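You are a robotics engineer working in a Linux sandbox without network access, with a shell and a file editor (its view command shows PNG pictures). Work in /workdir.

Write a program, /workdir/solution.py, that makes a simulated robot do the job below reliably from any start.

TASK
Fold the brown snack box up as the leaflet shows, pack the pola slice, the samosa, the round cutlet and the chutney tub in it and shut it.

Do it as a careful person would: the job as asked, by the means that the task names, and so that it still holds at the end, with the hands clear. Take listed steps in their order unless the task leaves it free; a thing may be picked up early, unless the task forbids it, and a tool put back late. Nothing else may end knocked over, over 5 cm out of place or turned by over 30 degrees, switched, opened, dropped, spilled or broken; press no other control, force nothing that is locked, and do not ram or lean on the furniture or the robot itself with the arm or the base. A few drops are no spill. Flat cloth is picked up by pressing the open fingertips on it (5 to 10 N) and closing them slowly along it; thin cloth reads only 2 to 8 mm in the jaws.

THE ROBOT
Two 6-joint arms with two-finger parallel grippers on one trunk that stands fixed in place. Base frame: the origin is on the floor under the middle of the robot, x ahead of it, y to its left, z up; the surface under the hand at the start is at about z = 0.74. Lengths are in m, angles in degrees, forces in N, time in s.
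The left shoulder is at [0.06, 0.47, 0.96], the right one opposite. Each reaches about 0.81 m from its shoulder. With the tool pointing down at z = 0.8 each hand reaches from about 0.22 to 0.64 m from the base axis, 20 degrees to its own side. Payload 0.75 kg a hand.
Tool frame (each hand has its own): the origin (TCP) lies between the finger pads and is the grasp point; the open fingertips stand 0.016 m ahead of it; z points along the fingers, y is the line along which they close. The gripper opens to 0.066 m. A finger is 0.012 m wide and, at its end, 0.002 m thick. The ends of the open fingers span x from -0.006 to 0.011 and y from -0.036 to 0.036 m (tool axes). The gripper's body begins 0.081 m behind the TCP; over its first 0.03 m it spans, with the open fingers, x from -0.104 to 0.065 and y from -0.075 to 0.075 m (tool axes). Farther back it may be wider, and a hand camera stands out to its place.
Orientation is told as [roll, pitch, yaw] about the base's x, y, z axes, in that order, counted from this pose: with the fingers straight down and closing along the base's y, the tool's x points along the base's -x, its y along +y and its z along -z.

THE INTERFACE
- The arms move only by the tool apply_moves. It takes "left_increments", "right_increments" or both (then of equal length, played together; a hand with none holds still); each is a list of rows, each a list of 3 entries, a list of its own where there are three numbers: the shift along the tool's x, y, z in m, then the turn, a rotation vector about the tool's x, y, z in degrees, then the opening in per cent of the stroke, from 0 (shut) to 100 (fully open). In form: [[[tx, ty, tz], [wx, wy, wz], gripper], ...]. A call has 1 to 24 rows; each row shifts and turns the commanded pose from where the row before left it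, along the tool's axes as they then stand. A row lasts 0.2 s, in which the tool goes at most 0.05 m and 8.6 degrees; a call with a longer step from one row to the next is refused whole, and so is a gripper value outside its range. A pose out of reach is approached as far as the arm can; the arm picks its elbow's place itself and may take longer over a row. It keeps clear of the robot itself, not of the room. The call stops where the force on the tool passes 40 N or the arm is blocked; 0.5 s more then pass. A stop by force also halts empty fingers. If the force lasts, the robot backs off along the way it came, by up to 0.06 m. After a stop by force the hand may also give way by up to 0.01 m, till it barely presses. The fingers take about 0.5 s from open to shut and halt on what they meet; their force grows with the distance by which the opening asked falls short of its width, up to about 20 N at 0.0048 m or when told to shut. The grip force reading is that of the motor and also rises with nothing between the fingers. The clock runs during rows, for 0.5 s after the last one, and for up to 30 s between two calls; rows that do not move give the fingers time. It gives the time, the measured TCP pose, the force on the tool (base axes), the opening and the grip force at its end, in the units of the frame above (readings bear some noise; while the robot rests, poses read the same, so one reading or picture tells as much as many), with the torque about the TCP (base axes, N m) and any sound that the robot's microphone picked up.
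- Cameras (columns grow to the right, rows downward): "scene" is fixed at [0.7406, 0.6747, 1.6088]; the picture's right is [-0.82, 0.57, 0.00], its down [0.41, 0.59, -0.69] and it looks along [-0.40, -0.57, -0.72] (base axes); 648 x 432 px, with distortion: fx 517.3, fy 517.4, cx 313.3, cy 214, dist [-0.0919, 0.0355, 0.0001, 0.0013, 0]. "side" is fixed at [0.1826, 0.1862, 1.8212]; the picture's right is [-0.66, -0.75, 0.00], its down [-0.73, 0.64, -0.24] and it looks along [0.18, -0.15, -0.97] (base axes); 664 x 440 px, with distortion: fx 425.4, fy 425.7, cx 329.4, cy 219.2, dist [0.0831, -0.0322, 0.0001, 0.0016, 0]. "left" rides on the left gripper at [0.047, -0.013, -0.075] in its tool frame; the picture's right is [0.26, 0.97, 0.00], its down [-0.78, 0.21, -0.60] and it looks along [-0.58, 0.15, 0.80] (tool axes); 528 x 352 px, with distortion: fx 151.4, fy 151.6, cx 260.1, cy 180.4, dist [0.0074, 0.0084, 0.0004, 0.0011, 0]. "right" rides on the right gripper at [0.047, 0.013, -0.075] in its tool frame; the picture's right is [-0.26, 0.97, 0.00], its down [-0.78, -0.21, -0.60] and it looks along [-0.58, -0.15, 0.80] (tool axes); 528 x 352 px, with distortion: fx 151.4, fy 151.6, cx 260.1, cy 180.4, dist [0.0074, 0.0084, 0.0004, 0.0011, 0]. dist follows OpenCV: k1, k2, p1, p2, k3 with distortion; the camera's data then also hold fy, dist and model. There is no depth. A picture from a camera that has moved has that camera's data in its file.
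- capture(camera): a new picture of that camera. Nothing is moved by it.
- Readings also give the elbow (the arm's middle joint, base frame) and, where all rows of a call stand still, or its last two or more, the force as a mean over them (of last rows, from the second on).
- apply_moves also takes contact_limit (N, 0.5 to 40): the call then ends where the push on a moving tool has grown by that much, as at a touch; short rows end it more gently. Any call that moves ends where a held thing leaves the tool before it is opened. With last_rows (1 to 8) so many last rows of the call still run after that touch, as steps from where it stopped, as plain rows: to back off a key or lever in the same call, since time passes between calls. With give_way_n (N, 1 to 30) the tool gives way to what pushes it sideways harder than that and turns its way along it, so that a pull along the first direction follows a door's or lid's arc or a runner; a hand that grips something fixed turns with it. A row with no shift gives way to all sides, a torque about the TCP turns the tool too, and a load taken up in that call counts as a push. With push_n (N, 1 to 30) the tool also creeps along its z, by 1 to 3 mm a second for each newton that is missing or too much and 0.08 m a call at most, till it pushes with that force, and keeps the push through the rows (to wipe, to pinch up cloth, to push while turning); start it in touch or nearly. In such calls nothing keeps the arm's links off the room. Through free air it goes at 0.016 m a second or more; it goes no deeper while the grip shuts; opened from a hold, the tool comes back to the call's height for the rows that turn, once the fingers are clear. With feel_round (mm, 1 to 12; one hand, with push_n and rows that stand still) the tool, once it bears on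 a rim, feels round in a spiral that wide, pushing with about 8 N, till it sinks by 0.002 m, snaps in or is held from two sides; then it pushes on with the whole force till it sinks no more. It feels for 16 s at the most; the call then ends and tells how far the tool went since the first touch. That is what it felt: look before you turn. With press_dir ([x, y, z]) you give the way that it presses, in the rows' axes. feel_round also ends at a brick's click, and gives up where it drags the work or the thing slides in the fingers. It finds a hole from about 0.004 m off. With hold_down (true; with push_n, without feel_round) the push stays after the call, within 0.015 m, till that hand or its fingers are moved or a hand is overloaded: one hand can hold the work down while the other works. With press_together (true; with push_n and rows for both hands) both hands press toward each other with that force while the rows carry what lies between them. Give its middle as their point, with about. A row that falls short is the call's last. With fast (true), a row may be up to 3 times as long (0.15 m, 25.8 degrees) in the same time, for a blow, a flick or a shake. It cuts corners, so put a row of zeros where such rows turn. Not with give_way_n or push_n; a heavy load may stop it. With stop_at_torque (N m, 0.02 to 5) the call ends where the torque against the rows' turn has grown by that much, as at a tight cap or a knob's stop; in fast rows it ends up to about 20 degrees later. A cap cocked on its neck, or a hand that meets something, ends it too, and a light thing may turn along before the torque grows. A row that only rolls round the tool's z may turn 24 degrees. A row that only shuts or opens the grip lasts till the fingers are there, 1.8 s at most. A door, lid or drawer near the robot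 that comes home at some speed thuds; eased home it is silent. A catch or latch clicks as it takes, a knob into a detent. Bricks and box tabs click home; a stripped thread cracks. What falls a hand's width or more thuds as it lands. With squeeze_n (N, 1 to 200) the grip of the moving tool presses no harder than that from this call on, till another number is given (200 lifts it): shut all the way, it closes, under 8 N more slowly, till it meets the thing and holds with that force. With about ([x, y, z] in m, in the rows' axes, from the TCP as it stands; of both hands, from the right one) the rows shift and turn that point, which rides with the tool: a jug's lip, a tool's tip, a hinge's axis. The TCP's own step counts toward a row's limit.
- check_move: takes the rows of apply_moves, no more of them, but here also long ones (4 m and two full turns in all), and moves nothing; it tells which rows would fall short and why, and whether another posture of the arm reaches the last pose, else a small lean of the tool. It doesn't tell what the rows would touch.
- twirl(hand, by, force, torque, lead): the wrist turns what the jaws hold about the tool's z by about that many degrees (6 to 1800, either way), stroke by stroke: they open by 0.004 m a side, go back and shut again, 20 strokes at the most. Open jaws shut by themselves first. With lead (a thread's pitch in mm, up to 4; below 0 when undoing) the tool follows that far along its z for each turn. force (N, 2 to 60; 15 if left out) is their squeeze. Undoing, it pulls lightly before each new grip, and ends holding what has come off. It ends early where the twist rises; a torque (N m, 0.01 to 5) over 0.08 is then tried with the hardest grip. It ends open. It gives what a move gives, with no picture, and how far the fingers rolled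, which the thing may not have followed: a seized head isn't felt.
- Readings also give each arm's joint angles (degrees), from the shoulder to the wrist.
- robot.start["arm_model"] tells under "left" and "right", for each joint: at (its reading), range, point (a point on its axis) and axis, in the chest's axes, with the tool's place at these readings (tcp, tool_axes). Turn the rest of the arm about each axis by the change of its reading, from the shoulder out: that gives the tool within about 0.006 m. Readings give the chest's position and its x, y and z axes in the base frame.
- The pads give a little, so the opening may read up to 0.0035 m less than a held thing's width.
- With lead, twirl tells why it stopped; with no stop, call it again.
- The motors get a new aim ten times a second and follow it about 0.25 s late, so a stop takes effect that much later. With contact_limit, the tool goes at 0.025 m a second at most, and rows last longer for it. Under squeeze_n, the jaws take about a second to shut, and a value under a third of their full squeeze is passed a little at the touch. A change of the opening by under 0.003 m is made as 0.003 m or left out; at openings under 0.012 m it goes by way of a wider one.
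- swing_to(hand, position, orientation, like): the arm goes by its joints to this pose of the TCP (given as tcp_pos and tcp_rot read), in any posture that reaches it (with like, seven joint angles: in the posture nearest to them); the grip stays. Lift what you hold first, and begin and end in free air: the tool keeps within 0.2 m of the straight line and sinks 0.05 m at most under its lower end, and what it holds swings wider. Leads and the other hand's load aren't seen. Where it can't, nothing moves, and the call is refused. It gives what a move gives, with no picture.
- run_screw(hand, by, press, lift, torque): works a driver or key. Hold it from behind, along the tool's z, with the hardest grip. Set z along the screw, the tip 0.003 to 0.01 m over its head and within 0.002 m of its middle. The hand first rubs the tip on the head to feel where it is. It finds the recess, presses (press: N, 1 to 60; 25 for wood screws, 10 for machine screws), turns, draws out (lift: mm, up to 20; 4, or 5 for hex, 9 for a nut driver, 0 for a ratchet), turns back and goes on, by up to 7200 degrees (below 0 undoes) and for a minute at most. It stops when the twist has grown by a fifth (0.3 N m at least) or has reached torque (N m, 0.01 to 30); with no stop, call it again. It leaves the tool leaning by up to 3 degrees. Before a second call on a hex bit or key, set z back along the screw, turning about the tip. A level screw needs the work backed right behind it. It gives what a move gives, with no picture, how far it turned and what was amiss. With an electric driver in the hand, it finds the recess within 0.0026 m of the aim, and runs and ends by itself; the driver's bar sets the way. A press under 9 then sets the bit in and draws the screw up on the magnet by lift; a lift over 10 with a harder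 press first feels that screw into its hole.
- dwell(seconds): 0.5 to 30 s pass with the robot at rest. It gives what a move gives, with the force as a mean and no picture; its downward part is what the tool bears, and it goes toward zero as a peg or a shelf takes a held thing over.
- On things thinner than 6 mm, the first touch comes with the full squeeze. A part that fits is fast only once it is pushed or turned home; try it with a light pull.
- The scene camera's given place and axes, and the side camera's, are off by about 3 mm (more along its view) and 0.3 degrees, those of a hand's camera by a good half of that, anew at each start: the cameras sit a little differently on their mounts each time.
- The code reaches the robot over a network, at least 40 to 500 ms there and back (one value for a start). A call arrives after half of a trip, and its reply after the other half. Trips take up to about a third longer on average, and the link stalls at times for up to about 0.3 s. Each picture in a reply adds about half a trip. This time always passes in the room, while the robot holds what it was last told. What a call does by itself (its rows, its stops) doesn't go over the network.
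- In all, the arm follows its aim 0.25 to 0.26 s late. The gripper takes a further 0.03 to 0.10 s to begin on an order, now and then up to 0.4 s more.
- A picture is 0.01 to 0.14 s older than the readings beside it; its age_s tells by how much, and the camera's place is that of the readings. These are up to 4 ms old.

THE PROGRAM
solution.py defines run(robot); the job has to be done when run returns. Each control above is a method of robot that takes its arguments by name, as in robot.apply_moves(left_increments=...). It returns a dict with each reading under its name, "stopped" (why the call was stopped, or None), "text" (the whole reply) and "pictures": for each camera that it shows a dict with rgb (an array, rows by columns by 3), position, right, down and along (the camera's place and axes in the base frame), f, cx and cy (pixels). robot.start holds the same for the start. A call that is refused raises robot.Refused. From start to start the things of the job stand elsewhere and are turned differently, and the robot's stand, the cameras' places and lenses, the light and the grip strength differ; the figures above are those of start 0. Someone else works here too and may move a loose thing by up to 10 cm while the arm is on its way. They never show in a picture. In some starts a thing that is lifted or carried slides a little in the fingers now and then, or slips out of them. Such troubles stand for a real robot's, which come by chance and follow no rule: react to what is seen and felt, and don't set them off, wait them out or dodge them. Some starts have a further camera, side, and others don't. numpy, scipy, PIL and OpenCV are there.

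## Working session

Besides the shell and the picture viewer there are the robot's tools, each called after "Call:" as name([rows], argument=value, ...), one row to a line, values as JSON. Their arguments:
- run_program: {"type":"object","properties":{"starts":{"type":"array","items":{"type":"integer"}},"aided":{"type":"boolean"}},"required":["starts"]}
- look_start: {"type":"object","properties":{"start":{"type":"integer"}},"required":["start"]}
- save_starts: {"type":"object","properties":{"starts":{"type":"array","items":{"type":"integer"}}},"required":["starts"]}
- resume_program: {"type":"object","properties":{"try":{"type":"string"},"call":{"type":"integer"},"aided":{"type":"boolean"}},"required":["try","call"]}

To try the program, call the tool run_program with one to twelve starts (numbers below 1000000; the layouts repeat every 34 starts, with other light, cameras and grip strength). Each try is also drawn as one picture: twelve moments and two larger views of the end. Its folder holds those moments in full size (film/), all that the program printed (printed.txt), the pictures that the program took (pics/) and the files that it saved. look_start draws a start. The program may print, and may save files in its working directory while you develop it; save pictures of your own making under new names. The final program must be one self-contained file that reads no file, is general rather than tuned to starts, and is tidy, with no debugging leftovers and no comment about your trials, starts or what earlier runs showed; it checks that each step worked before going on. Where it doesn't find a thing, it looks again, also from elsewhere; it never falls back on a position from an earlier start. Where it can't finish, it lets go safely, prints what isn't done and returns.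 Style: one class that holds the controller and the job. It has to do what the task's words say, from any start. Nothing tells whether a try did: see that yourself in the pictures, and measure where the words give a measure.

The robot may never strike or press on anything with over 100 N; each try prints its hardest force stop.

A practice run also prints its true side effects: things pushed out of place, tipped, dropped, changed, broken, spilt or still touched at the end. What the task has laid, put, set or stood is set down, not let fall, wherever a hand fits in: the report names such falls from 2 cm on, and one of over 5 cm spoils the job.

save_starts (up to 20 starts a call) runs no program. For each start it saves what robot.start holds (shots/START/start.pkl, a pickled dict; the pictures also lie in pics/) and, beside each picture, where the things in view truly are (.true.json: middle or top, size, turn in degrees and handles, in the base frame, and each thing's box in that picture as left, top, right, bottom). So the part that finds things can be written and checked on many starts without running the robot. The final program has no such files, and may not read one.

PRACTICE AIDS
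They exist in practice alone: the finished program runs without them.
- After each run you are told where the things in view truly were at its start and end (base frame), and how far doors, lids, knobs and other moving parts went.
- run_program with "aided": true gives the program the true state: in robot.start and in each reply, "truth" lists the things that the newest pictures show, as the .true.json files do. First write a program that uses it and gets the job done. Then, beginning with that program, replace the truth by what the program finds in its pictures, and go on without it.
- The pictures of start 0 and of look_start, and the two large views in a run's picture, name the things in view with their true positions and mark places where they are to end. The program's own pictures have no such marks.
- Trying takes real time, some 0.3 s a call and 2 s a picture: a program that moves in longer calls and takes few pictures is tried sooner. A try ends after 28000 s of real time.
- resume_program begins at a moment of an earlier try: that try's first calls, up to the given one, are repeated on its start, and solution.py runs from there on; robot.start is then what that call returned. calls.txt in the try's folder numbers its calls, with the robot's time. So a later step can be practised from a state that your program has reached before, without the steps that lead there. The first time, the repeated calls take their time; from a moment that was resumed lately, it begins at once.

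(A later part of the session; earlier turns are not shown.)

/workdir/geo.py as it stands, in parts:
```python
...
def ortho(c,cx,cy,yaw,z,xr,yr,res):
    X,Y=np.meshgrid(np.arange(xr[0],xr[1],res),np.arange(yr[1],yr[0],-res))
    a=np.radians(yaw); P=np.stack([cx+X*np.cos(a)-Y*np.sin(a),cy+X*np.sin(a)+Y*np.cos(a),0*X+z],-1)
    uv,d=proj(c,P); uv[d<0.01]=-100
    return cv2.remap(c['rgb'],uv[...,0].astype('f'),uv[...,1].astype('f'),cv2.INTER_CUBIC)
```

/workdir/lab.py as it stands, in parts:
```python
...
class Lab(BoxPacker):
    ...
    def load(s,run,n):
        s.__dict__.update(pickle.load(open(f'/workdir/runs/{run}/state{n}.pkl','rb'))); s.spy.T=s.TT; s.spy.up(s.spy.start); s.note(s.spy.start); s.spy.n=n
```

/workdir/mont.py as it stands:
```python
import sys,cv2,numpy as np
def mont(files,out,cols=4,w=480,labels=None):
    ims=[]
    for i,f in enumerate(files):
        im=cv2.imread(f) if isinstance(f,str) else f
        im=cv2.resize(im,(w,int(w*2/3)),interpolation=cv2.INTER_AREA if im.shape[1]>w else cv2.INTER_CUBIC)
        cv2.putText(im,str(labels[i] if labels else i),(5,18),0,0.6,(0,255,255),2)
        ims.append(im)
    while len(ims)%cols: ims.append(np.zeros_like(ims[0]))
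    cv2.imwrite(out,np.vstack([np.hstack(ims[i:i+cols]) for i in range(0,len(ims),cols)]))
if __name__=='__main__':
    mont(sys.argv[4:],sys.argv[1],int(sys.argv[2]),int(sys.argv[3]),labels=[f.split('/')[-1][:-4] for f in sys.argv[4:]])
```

```bash
cd /workdir; cat ex.py solution.py; cat o.sh lp.sh geo.py
```

```text
from lab import *
WIDE=(25,25,25,16,16,12,8,5,3,3)
def yawR(a): return turn(Z,a)@DOWN
def calib(s,h='left',poses=((0,0,.14,-50,0,0),(0,-.03,.11,-120,20,0),(0.02,0.03,.12,10,0,-20),(0,0,.1,-90,0,25))):
    for i,(x,y,z,a,tx,ty) in enumerate(poses):
        s.move(h,p=s.at(x,y,z),R=spin(np.radians([tx,ty,0]))@yawR(a),opening=STROKE)
        v=[s.view(h)]
        if i==0:
            pic=s.robot.capture(camera=h)['pictures'][h]
            f=s.fit([s.view(h,pic)],s.box,0,0,{},WIDE); d=s.doubt; s.accept(f); s.doubt=d; v=[s.view(h,pic)]
            s.arms[h].aim=s.arms[h].aim
        s.accept(s.fit(v,s.box,0,0,{},(12,8,5,3,3))); s.show(h,'cal')
    print('err',s.arms[h].error)
def begin(s):
    s.box=s.tbox(); s.sync('left'); s.sync('right')
    s.move('right',p=np.array([.3,-.42,1.05]),R=yawR(0)); s.move('left',p=np.array([.3,.42,1.05]),R=yawR(0))
    s.tlook(list(s.fixed),.01,3)
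def pinch(s,h,name,along,length,flip=1,plan=None,rate=30,press=14,squeeze=8,w0=.066):
    P=PANELS[name]; Rb=s.box['R']; u=Rb@P['out']; ax=Rb@P['axis']
    hinge=s.at(*(P['crease']+along*P['axis']+CARD/2*Z))
    I=hinge+u*(length+.004-w0)+CARD/2*Z
    def stop(phi,w,I,lift=0):
        d=turn(ax,phi)@u; z=turn(ax,phi)@-Z; y=d*flip; R=np.array([np.cross(y,z),y,z]).T
        return dict(p=I+d*w/2-R@[.003,0,.016]+lift*Z,R=R)
    def ld(st,pt,n): F=-n*Z; return np.r_[F,np.cross(pt-st['p'],F)]
    s.move(h,**stop(-1.8,w0,I,.05),opening=w0); s.move(h,**stop(-1.8,w0,I,.008)); s.settle(h); s.show(h,'hover')
    s.tlook([h]); hinge=s.at(*(P['crease']+along*P['axis']+CARD/2*Z)); I=hinge+u*(length+.004-w0)+CARD/2*Z
    s.move(h,**stop(-1.8,w0,I,.005)); s.settle(h); s.show(h,'hover')
    st=stop(-1.8,w0,I); s.follow(h,[st,dict(load=ld(st,I,8),rows=3)],speed=.03); s.show(h,'press')
    s.follow(h,[dict(opening=w0-.006,rows=3)]); s.show(h,'close'); s.follow(h,[dict(load=ld(st,I,press),rows=2)]); s.show(h,'press')
    s.follow(h,[dict(opening=0,rows=5)],squeeze_n=squeeze); s.show(h,'shut')
    w=s.reading[h+'_opening']; a=w-length
    I=hinge-u*a+CARD/2*Z
    s.dump()
    for grp in plan:
        sts=[]
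        for th in grp:
            E=hinge+turn(ax,th)@(u*length-CARD/2*Z); v=E-I; phi=np.degrees(np.arctan2(v[2],v@u)); w=np.linalg.norm(v)
            st=stop(phi,w,I); sts.append(dict(st,load=ld(st,I,press+min(th,8)*.8)))
        s.follow(h,sts,speed=.2,rate=rate); s.show(h,f'th{th} {w*1e3:.1f} tq {(s.box["R"].T@s.reading[h+"_ft_torque"])@P["axis"]:.2f}')
        if s.reading[h+'_opening']<.04: break
    s.spy.capture(camera='scene'); s.spy.capture(camera=h)
    s.follow(h,[dict(load=np.zeros(6))])
    s.follow(h,[dict(opening=STROKE,rows=3)],squeeze_n=200); s.show(h,'open')
    s.follow(h,[dict(load=np.zeros(6)),dict(p=s.aimed(h)[0]-s.aimed(h)[1][:,2]*.06)],speed=.05); s.show(h,'up')
    for i in range(1): s.note(s.spy.dwell(seconds=3)); s.show(h,'dwell')

def pinch2(s,h,name,along,length,flip,cycles,press=28,squeeze=15,w0=.066,tilt=-3):
    P=PANELS[name]
    def geo():
        Rb=s.box['R']; return Rb@P['out'],Rb@P['axis'],s.at(*(P['crease']+along*P['axis']+CARD/2*Z))
    u,ax,hinge=geo(); I=hinge+u*(length+.004-w0)+CARD/2*Z
    def stop(phi,w,I,lift=0):
        d=turn(ax,phi)@u; z=turn(ax,phi)@-Z; y=d*flip; R=np.array([np.cross(y,z),y,z]).T
        return dict(p=I+d*w/2-R@[.003,0,.016]+lift*Z,R=R)
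    def ld(st,pt,n): F=-n*Z; return np.r_[F,np.cross(pt-st['p'],F)]
    s.move(h,**stop(tilt,w0,I,.05),opening=w0)
    for plan in cycles:
        s.move(h,**stop(tilt,w0,I,.012)); s.tlook([h],.004,1); u,ax,hinge=geo(); I=hinge+u*(length+.004-w0)+CARD/2*Z
        s.move(h,**stop(tilt,w0,I,.005)); s.settle(h)
        st=stop(tilt,w0,I); s.follow(h,[st,dict(load=ld(st,I+u*.025,7),rows=2)],speed=.03)
        s.follow(h,[dict(opening=w0-.009,rows=3)],squeeze_n=200); s.show(h,'close')
        s.follow(h,[dict(load=ld(st,I+u*.008,press),rows=2),dict(opening=0,rows=3)],squeeze_n=squeeze); s.show(h,'shut')
        w=s.reading[h+'_opening']; I2=hinge-u*(w-length)+CARD/2*Z
        for grp in plan:
            sts=[]
            for th in grp:
                E=hinge+turn(ax,th)@(u*length-CARD/2*Z); v=E-I2; phi=np.degrees(np.arctan2(v[2],v@u)); w=np.linalg.norm(v)
                st=stop(phi,w,I2); sts.append(dict(st,load=ld(st,I2,press+min(th,8)*1)))
            s.follow(h,sts,speed=.2,rate=30); s.show(h,f'th{th} {w*1e3:.1f} tq {(s.box["R"].T@s.reading[h+"_ft_torque"])@P["axis"]:.2f}')
            if s.reading[h+'_opening']<.04: break
        s.follow(h,[dict(load=ld(st,I2,5))],squeeze_n=squeeze)
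        s.follow(h,[dict(opening=STROKE,load=np.zeros(6),rows=3)],squeeze_n=200)
        if s.reading['stopped']: s.follow(h,[dict(opening=STROKE,rows=3)])
        s.move(h,p=s.aimed(h)[0]+.02*Z); s.sync(h); s.show(h,'open')

def bend(s,h,name,along,length,flip,phis,press=15,squeeze=200,tilt=-2,a=.006):
    P=PANELS[name]
    def geo():
        Rb=s.box['R']; return Rb@P['out'],Rb@P['axis'],s.at(*(P['crease']+along*P['axis']+CARD/2*Z))
    def stop(phi,w,I,lift=0):
        d=turn(ax,phi)@u; z=turn(ax,phi)@-Z; y=d*flip; R=np.array([np.cross(y,z),y,z]).T
        return dict(p=I+d*w/2-R@[.003,0,.016]+lift*Z,R=R)
    def ld(st,pt,n): F=-n*Z; return np.r_[F,np.cross(pt-st['p'],F)]
    u,ax,hinge=geo(); th=s.tbox()[name]; w0=min(.066,max(.025,length*np.cos(np.radians(th))+a+.012)); I=hinge-u*a+CARD/2*Z
    s.move(h,**stop(tilt,w0,I,.06),opening=w0); s.tlook([h,'scene'],.004,1,{name:2}); u,ax,hinge=geo(); I=hinge-u*a+CARD/2*Z
    s.move(h,**stop(tilt,w0,I,.005)); s.settle(h)
    st=stop(tilt,w0,I); s.follow(h,[st,dict(load=ld(st,I,press),rows=2)],speed=.03); s.show(h,'press')
    I=hinge-u*.002+CARD/2*Z; w=w0
    for i in range(2):
        w1=.006 if i==0 else s.reading[h+'_opening']+.002
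        st=stop(tilt,w1,I); s.follow(h,[dict(st,load=ld(st,I,press),opening=w+(0-w)*t if i==0 else 0) for t in ((.25,.5,.75,1) if 0 else (1,))]+[dict(rows=3)],squeeze_n=squeeze,speed=.03); s.show(h,'shut')
    for phi in phis:
        w=s.reading[h+'_opening']+.002; I=hinge-u*.002+CARD/2*Z+max(phi,0)/50*(.004*Z-.004*u)
        st=stop(phi,w,I); s.follow(h,[dict(st,load=ld(st,I,press*.6))],rate=25); s.show(h,f'phi{phi} tq {(s.box["R"].T@s.reading[h+"_ft_torque"])@P["axis"]:.2f}')
    st=stop(tilt,w,I); s.follow(h,[dict(st,load=ld(st,I,press*.5))],rate=25)
    s.follow(h,[dict(opening=w0,rows=2),dict(load=np.zeros(6))],squeeze_n=200)
    if s.reading['stopped']: s.follow(h,[dict(opening=w0,rows=3)])
    s.move(h,p=s.aimed(h)[0]+.06*Z); s.sync(h); s.show(h,'open')

def face(s,h,name,along,flip,r,seq,squeeze=200,press=5):
    P=PANELS[name]
    def geo():
        Rb=s.box['R']; return Rb@P['out'],Rb@P['axis'],s.at(*(P['crease']+along*P['axis']+CARD/2*Z))
    def stop(th,r):
        d=turn(ax,th-90)@u; z=turn(ax,th-90)@-Z; y=d*flip; R=np.array([np.cross(y,z),y,z]).T
        return dict(p=hinge-z*r-R@[.003,0,.016],R=R)
    u,ax,hinge=geo(); th=s.tbox()[name]; t0=max(th,75)
    s.move(h,**stop(t0,.07),opening=.035); s.tlook([h],.004,1,{name:2}); u,ax,hinge=geo()
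    s.move(h,**stop(t0,r),speed=.06); s.follow(h,[dict(opening=0,rows=4)],squeeze_n=squeeze); s.show(h,'grip')
    for t in seq:
        if t<0: s.note(s.spy.dwell(seconds=-t))
        else: s.follow(h,[dict(stop(t,r),load=np.r_[0,0,-press,0,0,0])],rate=25)
        s.show(h,f'th{t} tq {(s.box["R"].T@s.reading[h+"_ft_torque"])@P["axis"]:.2f}')
    s.follow(h,[dict(stop(t0+5,r),load=np.zeros(6))],rate=25); s.show(h,f'back tq {(s.box["R"].T@s.reading[h+"_ft_torque"])@P["axis"]:.2f}')
    s.follow(h,[dict(opening=.04,rows=3)],squeeze_n=200); s.show(h,'open')
    s.move(h,**stop(t0+5,.07)); s.show(h,'up')
import sys; sys.path.insert(0,'/workdir')
from ex import *
def run(robot):
    s=Lab(robot,'020_start3',130)
    s.note(s.spy.dwell(seconds=20)); s.show('left','wait')
    face(s,'left','far side',0,1,.02,[90,105,120,120,-10,-20])
    face(s,'left','far side',0,1,.02,[90,105,120,130,135,140])
    face(s,'left','far side',0,1,.025,[130,140,143,-20]); s.dump()
#!/bin/bash
r=$(ls -d runs/* | tail -1); cat $r/out.txt | cut -c1-${1:-330}
#!/bin/bash
# montage of the pictures of the newest run (skipping the start ones): lp.sh cols width [pattern]
r=$(ls -d runs/* | tail -1); python3 mont.py v/a.png ${1:-3} ${2:-600} $(ls $r/pics/*.png | grep -v /000_ | grep -E "${3:-.}")
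import numpy as np, cv2, json, glob, pickle
def proj(c,P):
    P=np.asarray(P,float); d=P-np.array(c['position'])
    z=d@np.array(c['along']); x=d@np.array(c['right'])/z; y=d@np.array(c['down'])/z
    k1,k2,p1,p2,k3=c['dist']; r2=x*x+y*y; s=1+k1*r2+k2*r2*r2+k3*r2**3
    u=x*s+2*p1*x*y+p2*(r2+2*x*x); v=y*s+p1*(r2+2*y*y)+2*p2*x*y
    return np.stack([c['f']*u+c['cx'],c['fy']*v+c['cy']],-1),z
def truth(s):
    T={}
    for f in glob.glob(f'shots/{s}/pics/*.true.json'):
        for t in json.load(open(f))['things']: T[t['name']]=t
    return T
def ortho(c,cx,cy,yaw,z,xr,yr,res):
    X,Y=np.meshgrid(np.arange(xr[0],xr[1],res),np.arange(yr[1],yr[0],-res))
    a=np.radians(yaw); P=np.stack([cx+X*np.cos(a)-Y*np.sin(a),cy+X*np.sin(a)+Y*np.cos(a),0*X+z],-1)
    uv,d=proj(c,P); uv[d<0.01]=-100
    return cv2.remap(c['rgb'],uv[...,0].astype('f'),uv[...,1].astype('f'),cv2.INTER_CUBIC)
```

View /workdir/start0/pics/000_scene.png

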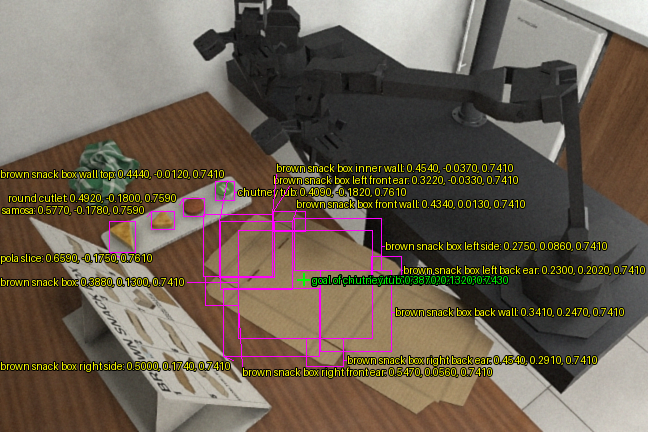

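View /workdir/start0/pics/000_side.png

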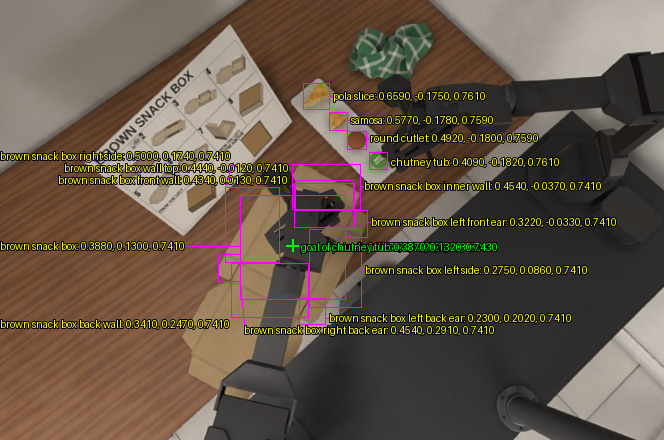

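```bash
cd /workdir; ls v | head -80; ls runs; ls runs/021_start3; cat tab.py; python3 tab.py | head -50
```

```text
a.png
b.png
blank.png
003_start0
004_start3
005_start3
006_start3
007_start3
008_start1
008_start6
009_start6
010_start3
011_start3
012_start3
013_start3
014_start3
015_start3
016_start3
017_start3
018_start3
019_start3
020_start3
021_start3
calls.txt
film
film.png
fit010_0.jpg
fit011_0.jpg
fit012_0.jpg
out.txt
pics
printed.txt
solution.py
state168.pkl
import json,glob,pickle,numpy as np
names=set()
for s in range(34):
    d=pickle.load(open(f'shots/{s}/start.pkl','rb'))
    T={}
    for f in glob.glob(f'shots/{s}/pics/*.true.json'):
        for t in json.load(open(f))['things']: T[t['name']]=t
    names|=set(T)
    b=T['brown snack box']
    print(s,'side' in d['pictures'],b['centre'][:2],b['yaw'],[(k[:4],T[k]['centre'][:2],T[k].get('yaw')) for k in ('pola slice','chutney tub') if k in T], np.round(d['pictures']['scene']['position'],2), np.round(d['pictures']['side']['position'],2) if 'side' in d['pictures'] else '')
    for k in T:
        if k not in ('pola slice','samosa','round cutlet','chutney tub') and 'brown' not in k and s in(1,7): print('   ',T[k])
print(names)
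0 True [0.388, 0.13] 22.0 [('pola', [0.659, -0.175], -89.0), ('chut', [0.409, -0.182], -89.0)] [0.74 0.67 1.61] [0.18 0.19 1.82]
1 True [0.453, 0.095] -8.0 [('pola', [0.338, -0.275], 97.0), ('chut', [0.587, -0.245], 97.0)] [0.25 0.75 1.47] [0.1  0.05 1.74]
    {'name': 'small white board', 'centre': [0.462, -0.26, 0.745], 'size': [0.11, 0.34, 0.01], 'yaw': 97.0, 'tilt': 0, 'foot_top_z': [0.74, 0.75], 'box': [-49, -28, 117, 146]}
2 True [0.443, 0.119] 10.0 [('pola', [0.556, -0.198], -77.0), ('chut', [0.313, -0.256], -77.0)] [-0.   -0.42  1.6 ] [-0.1  -0.09  2.1 ]
3 True [0.351, 0.113] 0.0 [('pola', [0.344, -0.199], 71.0), ('chut', [0.58, -0.28], 71.0)] [-0.04 -0.37  1.64] [-0.11  0.23  2.12]
4 True [0.41, 0.144] -25.0 [('pola', [0.382, -0.2], 85.0), ('chut', [0.631, -0.221], 85.0)] [0.26 0.81 1.52] [0.24 0.09 1.81]
5 True [0.431, 0.117] 8.0 [('pola', [0.438, -0.215], 83.0), ('chut', [0.686, -0.246], 83.0)] [0.04 1.04 1.71] [ 0.12 -0.    1.79]
6 True [0.349, 0.02] -9.0 [('pola', [0.59, -0.346], -91.0), ('chut', [0.34, -0.342], -91.0)] [-0.01 -0.48  1.62] [-0.02 -0.06  2.12]
7 True [0.364, 0.141] -1.0 [('pola', [0.557, -0.161], -72.0), ('chut', [0.319, -0.237], -72.0)] [ 0.09 -0.38  1.65] [-0.02  0.    2.13]
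    {'name': 'green napkin', 'centre': [0.588, -0.414, 0.763], 'corners': [[0.514, -0.522, 0.759], [0.583, -0.562, 0.754], [0.668, -0.391, 0.778], [0.621, -0.31, 0.741]], 'top_z': 0.816, 'own_corners': [[0.603, -0.417, 0.741], [0.621, -0.31, 0.741], [0.556, -0.345, 0.754], [0.571, -0.533, 0.741]], 'lies_open': 0.23}
    {'name': 'small white board', 'centre': [0.438, -0.2, 0.745], 'size': [0.11, 0.34, 0.01], 'yaw': -72.0, 'tilt': 0, 'foot_top_z': [0.74, 0.75], 'box': [-49, -28, 125, 137]}
8 True [0.432, 0.145] 23.0 [('pola', [0.533, -0.151], -89.0), ('chut', [0.283, -0.154], -89.0)] [ 0.02 -0.37  1.63] [0.04 0.12 2.15]
9 True [0.369, 0.126] 6.0 [('pola', [0.287, -0.21], 96.0), ('chut', [0.536, -0.183], 96.0)] [ 0.08 -0.41  1.62] [ 0.46 -0.02  2.15]
10 True [0.409, 0.177] 23.0 [('pola', [0.555, -0.202], -93.0), ('chut', [0.305, -0.189], -93.0)] [ 0.08 -0.35  1.66] [0.63 0.17 2.19]
11 True [0.43, 0.128] 25.0 [('pola', [0.309, -0.288], 98.0), ('chut', [0.557, -0.254], 98.0)] [ 0.76 -0.33  1.68] [0.2  0.05 1.85]
12 True [0.33, 0.108] 7.0 [('pola', [0.32, -0.241], 88.0), ('chut', [0.569, -0.251], 88.0)] [0.29 0.83 1.49] [ 0.09 -0.08  1.79]
13 True [0.472, 0.078] -19.0 [('pola', [0.658, -0.2], -87.0), ('chut', [0.408, -0.214], -87.0)] [-0.02 -0.36  1.51] [0.12 0.18 2.1 ]
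14 True [0.385, 0.176] 1.0 [('pola', [0.559, -0.197], -95.0), ('chut', [0.31, -0.176], -95.0)] [-0.02  0.86  1.4 ] [0.2  0.05 1.83]
15 True [0.459, 0.092] 8.0 [('pola', [0.558, -0.199], -89.0), ('chut', [0.308, -0.205], -89.0)] [-0.12 -0.33  1.52] [0.62 0.12 1.78]
16 True [0.348, 0.172] 15.0 [('pola', [0.387, -0.151], 9.0), ('chut', [0.429, -0.398], 9.0)] [ 0.24 -0.54  1.73] [0.56 0.05 1.92]
17 True [0.393, 0.122] 32.0 [('pola', [0.539, -0.193], -101.0), ('chut', [0.294, -0.144], -101.0)] [ 0.69 -0.41  1.57] [ 0.12 -0.02  1.79]
18 True [0.457, 0.031] -2.0 [('pola', [0.552, -0.284], -100.0), ('chut', [0.306, -0.241], -100.0)] [ 0.1  -0.43  1.64] [ 0.05 -0.06  2.13]
19 True [0.392, 0.117] 22.0 [('pola', [0.357, -0.266], 104.0), ('chut', [0.599, -0.206], 104.0)] [ 0.09 -0.38  1.68] [0.69 0.33 1.79]
20 True [0.376, 0.196] 36.0 [('pola', [0.358, -0.228], 94.0), ('chut', [0.608, -0.21], 94.0)] [0.72 1.   1.86] [0.03 0.09 1.84]
21 True [0.282, 0.041] -21.0 [('pola', [0.325, -0.263], 106.0), ('chut', [0.565, -0.195], 106.0)] [0.63 0.73 1.38] [ 0.08 -0.05  1.75]
22 True [0.396, 0.133] -22.0 [('pola', [0.551, -0.187], -94.0), ('chut', [0.302, -0.172], -94.0)] [-0.28 -0.31  1.87] [0.3  0.35 1.79]
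23 True [0.358, 0.072] -17.0 [('pola', [0.334, -0.202], 84.0), ('chut', [0.583, -0.227], 84.0)] [0.23 0.79 1.47] [ 0.08 -0.04  2.11]
24 True [0.432, 0.162] -7.0 [('pola', [0.349, -0.217], 85.0), ('chut', [0.598, -0.237], 85.0)] [0.77 0.68 1.61] [0.09 0.01 1.79]
25 True [0.517, 0.215] -20.0 [('pola', [0.474, -0.352], -174.0), ('chut', [0.446, -0.103], -174.0)] [0.29 1.26 1.54] [0.36 0.3  1.86]
26 True [0.439, 0.092] 12.0 [('pola', [0.559, -0.199], -86.0), ('chut', [0.309, -0.215], -86.0)] [0.65 0.69 1.55] [ 0.02 -0.02  2.13]
27 True [0.452, 0.177] -18.0 [('pola', [0.38, -0.231], 104.0), ('chut', [0.623, -0.17], 104.0)] [0.14 0.82 1.46] [-0.06  0.23  2.08]
28 True [0.396, 0.123] 18.0 [('pola', [0.56, -0.196], -90.0), ('chut', [0.31, -0.197], -90.0)] [0.15 0.84 1.5 ] [-0.12 -0.08  2.09]
29 True [0.488, 0.135] -8.0 [('pola', [0.65, -0.176], -90.0), ('chut', [0.4, -0.178], -90.0)] [ 0.46 -0.5   1.64] [0.22 0.08 1.84]
30 True [0.489, 0.174] 2.0 [('pola', [0.554, -0.195], -89.0), ('chut', [0.304, -0.198], -89.0)] [0.43 0.78 1.63] [-0.09  0.01  2.12]
31 True [0.474, 0.173] -12.0 [('pola', [0.681, -0.237], -94.0), ('chut', [0.431, -0.222], -94.0)] [ 0.15 -0.47  1.56] [0.3  0.05 1.84]
32 True [0.401, 0.105] -9.0 [('pola', [0.55, -0.157], -86.0), ('chut', [0.301, -0.176], -86.0)] [-0.   -0.27  1.63] [0.75 0.04 2.1 ]
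33 True [0.428, 0.066] -15.0 [('pola', [0.684, -0.278], -100.0), ('chut', [0.438, -0.236], -100.0)] [0.14 0.71 1.52] [-0.03  0.15  2.11]
{'samosa', 'brown snack box right side', 'chutney tub', 'small white board', 'brown snack box inside', 'brown snack box right front ear', 'round cutlet', 'brown snack box left back ear', 'brown snack box left lid wing', 'pola slice', 'brown snack box inner wall', 'brown snack box right back ear', 'brown snack box left front ear', 'brown snack box', 'brown snack box wall top', 'brown snack box front wall', 'brown snack box lid', 'green napkin', 'brown snack box left side', 'brown snack box back wall'}
```

```bash
cd /workdir; ls runs/003_start0/pics runs/004_start3/pics | head -60; cat runs/021_start3/printed.txt | tail -30; python3 - <<'E'
import json,glob
for f in glob.glob('shots/3/pics/*scene*.true.json'):
    for t in json.load(open(f))['things']: print(t)
E
```

```text
runs/003_start0/pics:
000_left.json
000_left.png
000_right.json
000_right.png
000_scene.json
000_scene.png
000_side.json
000_side.png
010_scene.json
010_scene.png
011_side.json
011_side.png
013_left.json
013_left.png
016_left.json
016_left.png
018_left.json
018_left.png
020_left.json
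020_left.png

runs/004_start3/pics:
000_left.json
000_left.png
000_right.json
000_right.png
000_scene.json
000_scene.png
000_side.json
000_side.png
002_side.json
002_side.png
006_right.json
006_right.png
026_left.json
026_left.png
036_left.json
036_left.png
037_side.json
037_side.png
052_left.json
052_left.png
053_right.json
053_right.png
068_left.json
068_left.png
069_right.json
069_right.png
070_side.json
070_side.png
{'name': 'brown snack box', 'centre': [0.351, 0.113, 0.741], 'size': [0.193, 0.203, 0.003], 'yaw': 0.0, 'tilt': 0, 'foot_top_z': [0.74, 0.743], 'box': [179, 195, 319, 312]}
{'name': 'pola slice', 'centre': [0.344, -0.199, 0.761], 'size': [0.079, 0.048, 0.022], 'yaw': 71.0, 'tilt': 0, 'foot_top_z': [0.75, 0.772], 'box': [354, 314, 391, 359]}
{'name': 'brown snack box inside', 'top': [0.351, 0.115, 0.743], 'size': [0.166, 0.166], 'yaw': 0.0}
{'name': 'samosa', 'centre': [0.422, -0.225, 0.759], 'size': [0.05, 0.045, 0.019], 'yaw': 71.0, 'tilt': 0, 'foot_top_z': [0.75, 0.769], 'box': [402, 300, 431, 325]}
{'name': 'round cutlet', 'centre': [0.502, -0.253, 0.759], 'size': [0.05, 0.05, 0.019], 'yaw': -109.0, 'tilt': 0, 'foot_top_z': [0.75, 0.769], 'box': [435, 280, 464, 307]}
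{'name': 'chutney tub', 'centre': [0.58, -0.28, 0.761], 'size': [0.047, 0.047, 0.023], 'yaw': 71.0, 'tilt': 0, 'foot_top_z': [0.75, 0.773]}
{'name': 'brown snack box front wall', 'centre': [0.35, -0.012, 0.741], 'moves': 'turns', 'axis': [-1.0, 0.01, 0.0], 'pivot': [0.35, 0.012, 0.741], 'now': -0.0, 'shut_open': [90.0, 0.0], 'box': [253, 244, 339, 328]}
{'name': 'brown snack box wall top', 'centre': [0.35, -0.04, 0.741], 'moves': 'turns', 'axis': [-1.0, 0.01, 0.0], 'pivot': [0.35, -0.036, 0.741], 'now': -0.0, 'shut_open': [90.0, 0.0], 'box': [274, 258, 340, 328]}
{'name': 'brown snack box left side', 'centre': [0.23, 0.114, 0.741], 'moves': 'turns', 'axis': [0.01, 1.0, 0.0], 'pivot': [0.254, 0.114, 0.741], 'now': 0.0, 'shut_open': [90.0, 0.0], 'box': [162, 254, 253, 329]}
{'name': 'brown snack box right side', 'centre': [0.471, 0.113, 0.741], 'moves': 'turns', 'axis': [-0.01, -1.0, 0.0], 'pivot': [0.447, 0.113, 0.741], 'now': 0.0, 'shut_open': [90.0, 0.0], 'box': [247, 188, 333, 244]}
{'name': 'brown snack box inner wall', 'centre': [0.35, -0.067, 0.741], 'handles': [[0.35, -0.082, 0.741]], 'moves': 'turns', 'axis': [-1.0, 0.01, 0.0], 'pivot': [0.35, -0.043, 0.741], 'now': 0.0, 'shut_open': [90.0, 0.0], 'box': [277, 260, 358, 341]}
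{'name': 'brown snack box left front ear', 'centre': [0.23, -0.013, 0.741], 'handles': [[0.239, -0.036, 0.741]], 'moves': 'turns', 'axis': [-1.0, 0.01, 0.0], 'pivot': [0.229, 0.016, 0.741], 'now': -0.0, 'shut_open': [90.0, 0.0], 'box': [235, 312, 275, 344]}
{'name': 'brown snack box right front ear', 'centre': [0.471, -0.015, 0.741], 'handles': [[0.466, -0.037, 0.741]], 'moves': 'turns', 'axis': [-1.0, 0.01, 0.0], 'pivot': [0.471, 0.015, 0.741], 'now': -0.0, 'shut_open': [90.0, 0.0], 'box': [319, 230, 353, 258]}
{'name': 'brown snack box back wall', 'centre': [0.351, 0.239, 0.741], 'moves': 'turns', 'axis': [1.0, -0.01, 0.0], 'pivot': [0.351, 0.215, 0.741], 'now': -0.0, 'shut_open': [90.0, 0.0], 'box': [163, 184, 246, 253]}
{'name': 'small white board', 'centre': [0.462, -0.239, 0.745], 'size': [0.11, 0.34, 0.01], 'yaw': 71.0, 'tilt': 0, 'foot_top_z': [0.74, 0.75], 'box': [339, 263, 470, 379]}
{'name': 'brown snack box left back ear', 'centre': [0.231, 0.239, 0.741], 'handles': [[0.241, 0.26, 0.741]], 'moves': 'turns', 'axis': [1.0, -0.01, 0.0], 'pivot': [0.23, 0.212, 0.741], 'now': 0.0, 'shut_open': [90.0, 0.0], 'box': [149, 240, 179, 268]}
```

View /workdir/v/blank.png

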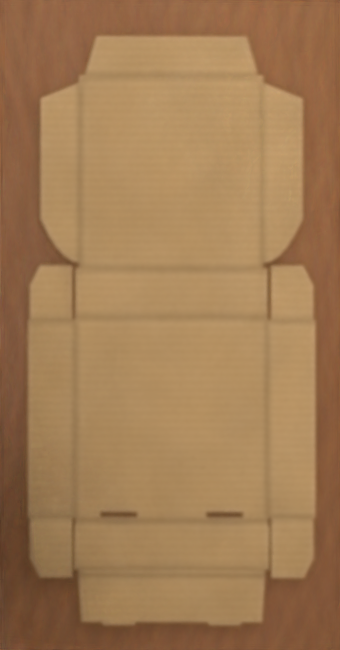

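```bash
cd /workdir; python3 mont.py v/a.png 2 800 runs/003_start0/pics/013_left.png runs/003_start0/pics/016_left.png runs/003_start0/pics/018_left.png runs/003_start0/pics/020_left.png
```

```text
(no output)
```

View /workdir/v/a.png

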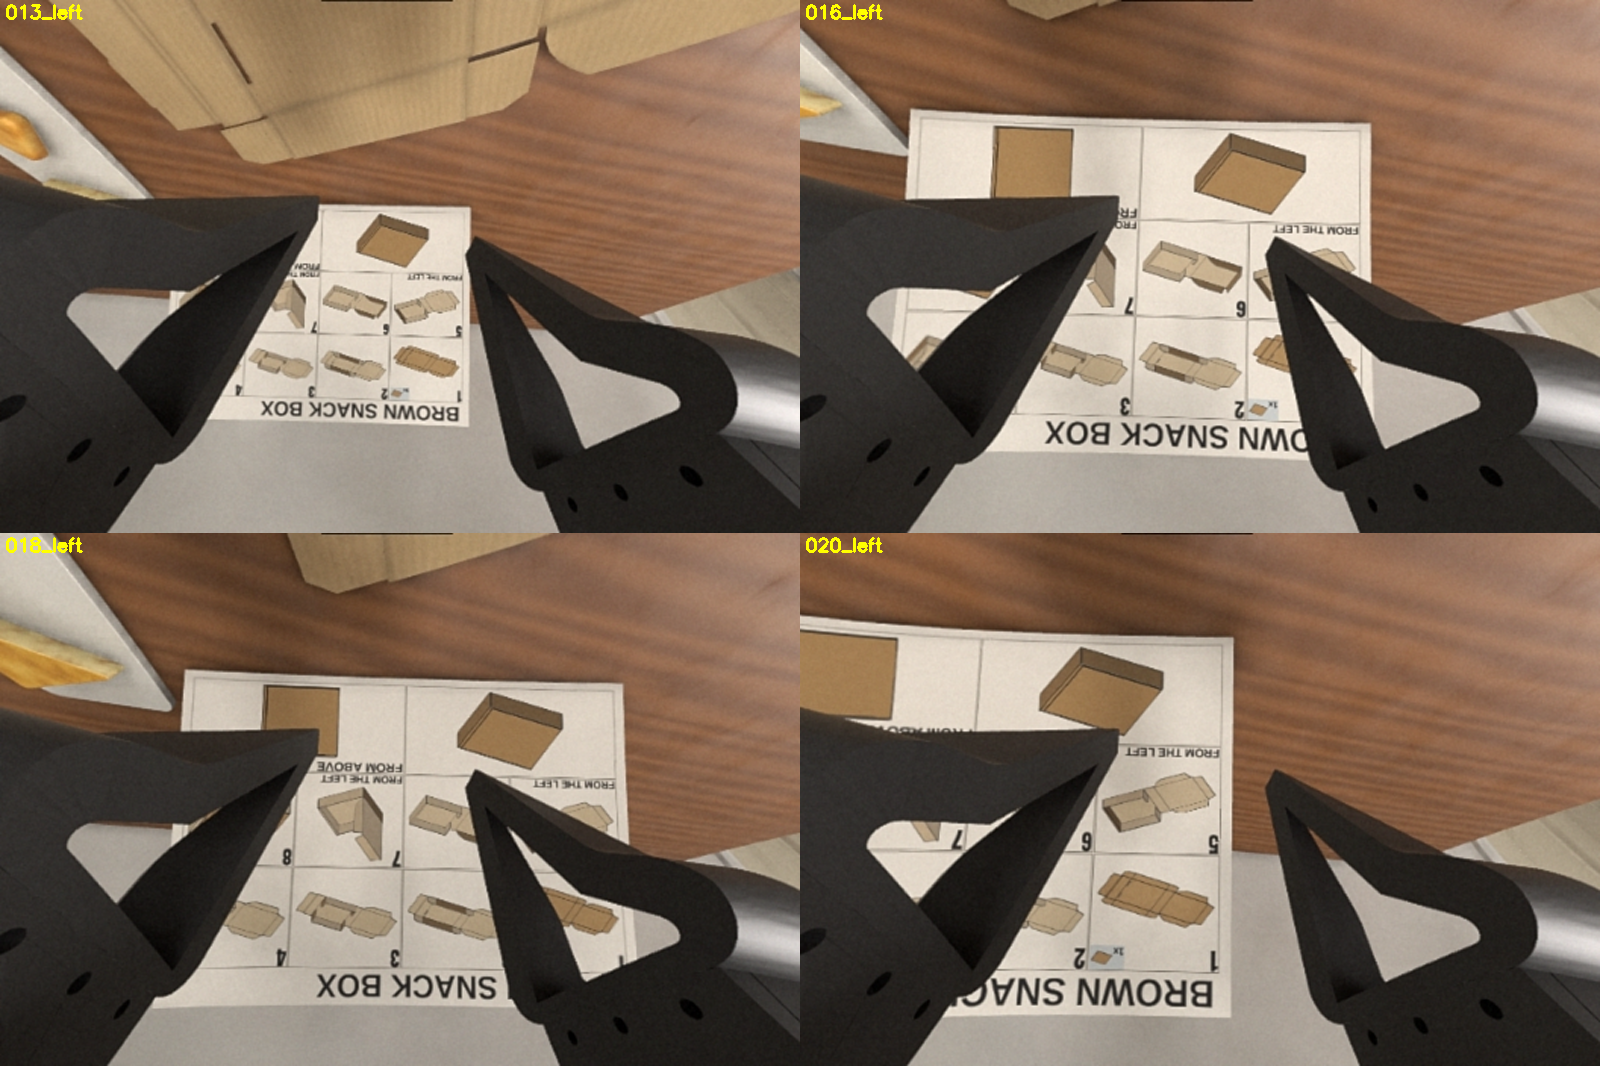

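```bash
cd /workdir; cat > t10.py <<'E'
import sys,pickle,numpy as np,cv2
from geo import *
ims=[]
for s in map(int,sys.argv[1:]):
    d=pickle.load(open(f'shots/{s}/start.pkl','rb'))
    a=ortho(d['pictures']['side'],0,0,0,.741,(0.05,.95),(-.55,.8),.003)
    b=ortho(d['pictures']['scene'],0,0,0,.741,(0.05,.95),(-.55,.8),.003)
    dark=(a.max(2)<60)&(b.max(2)>60)
    a[dark]=b[dark]
    a=np.ascontiguousarray(a[...,::-1])
    for x in (.2,.4,.6,.8): cv2.line(a,(int((x-.05)/.003),0),(int((x-.05)/.003),999),(255,255,0),1)
    for y in (-.2,0,.2,.4,.6): cv2.line(a,(0,int((.8-y)/.003)),(999,int((.8-y)/.003)),(255,255,0) if y else (0,0,255),1)
    cv2.putText(a,str(s),(5,20),0,.7,(0,255,255),2); ims.append(a)
while len(ims)%6: ims.append(ims[0]*0)
cv2.imwrite('v/a.png',np.vstack([np.hstack(ims[i:i+6]) for i in range(0,len(ims),6)]))
E
python3 t10.py $(seq 0 17); cp v/a.png v/b.png; python3 t10.py $(seq 18 33)
```

```text
(no output)
```

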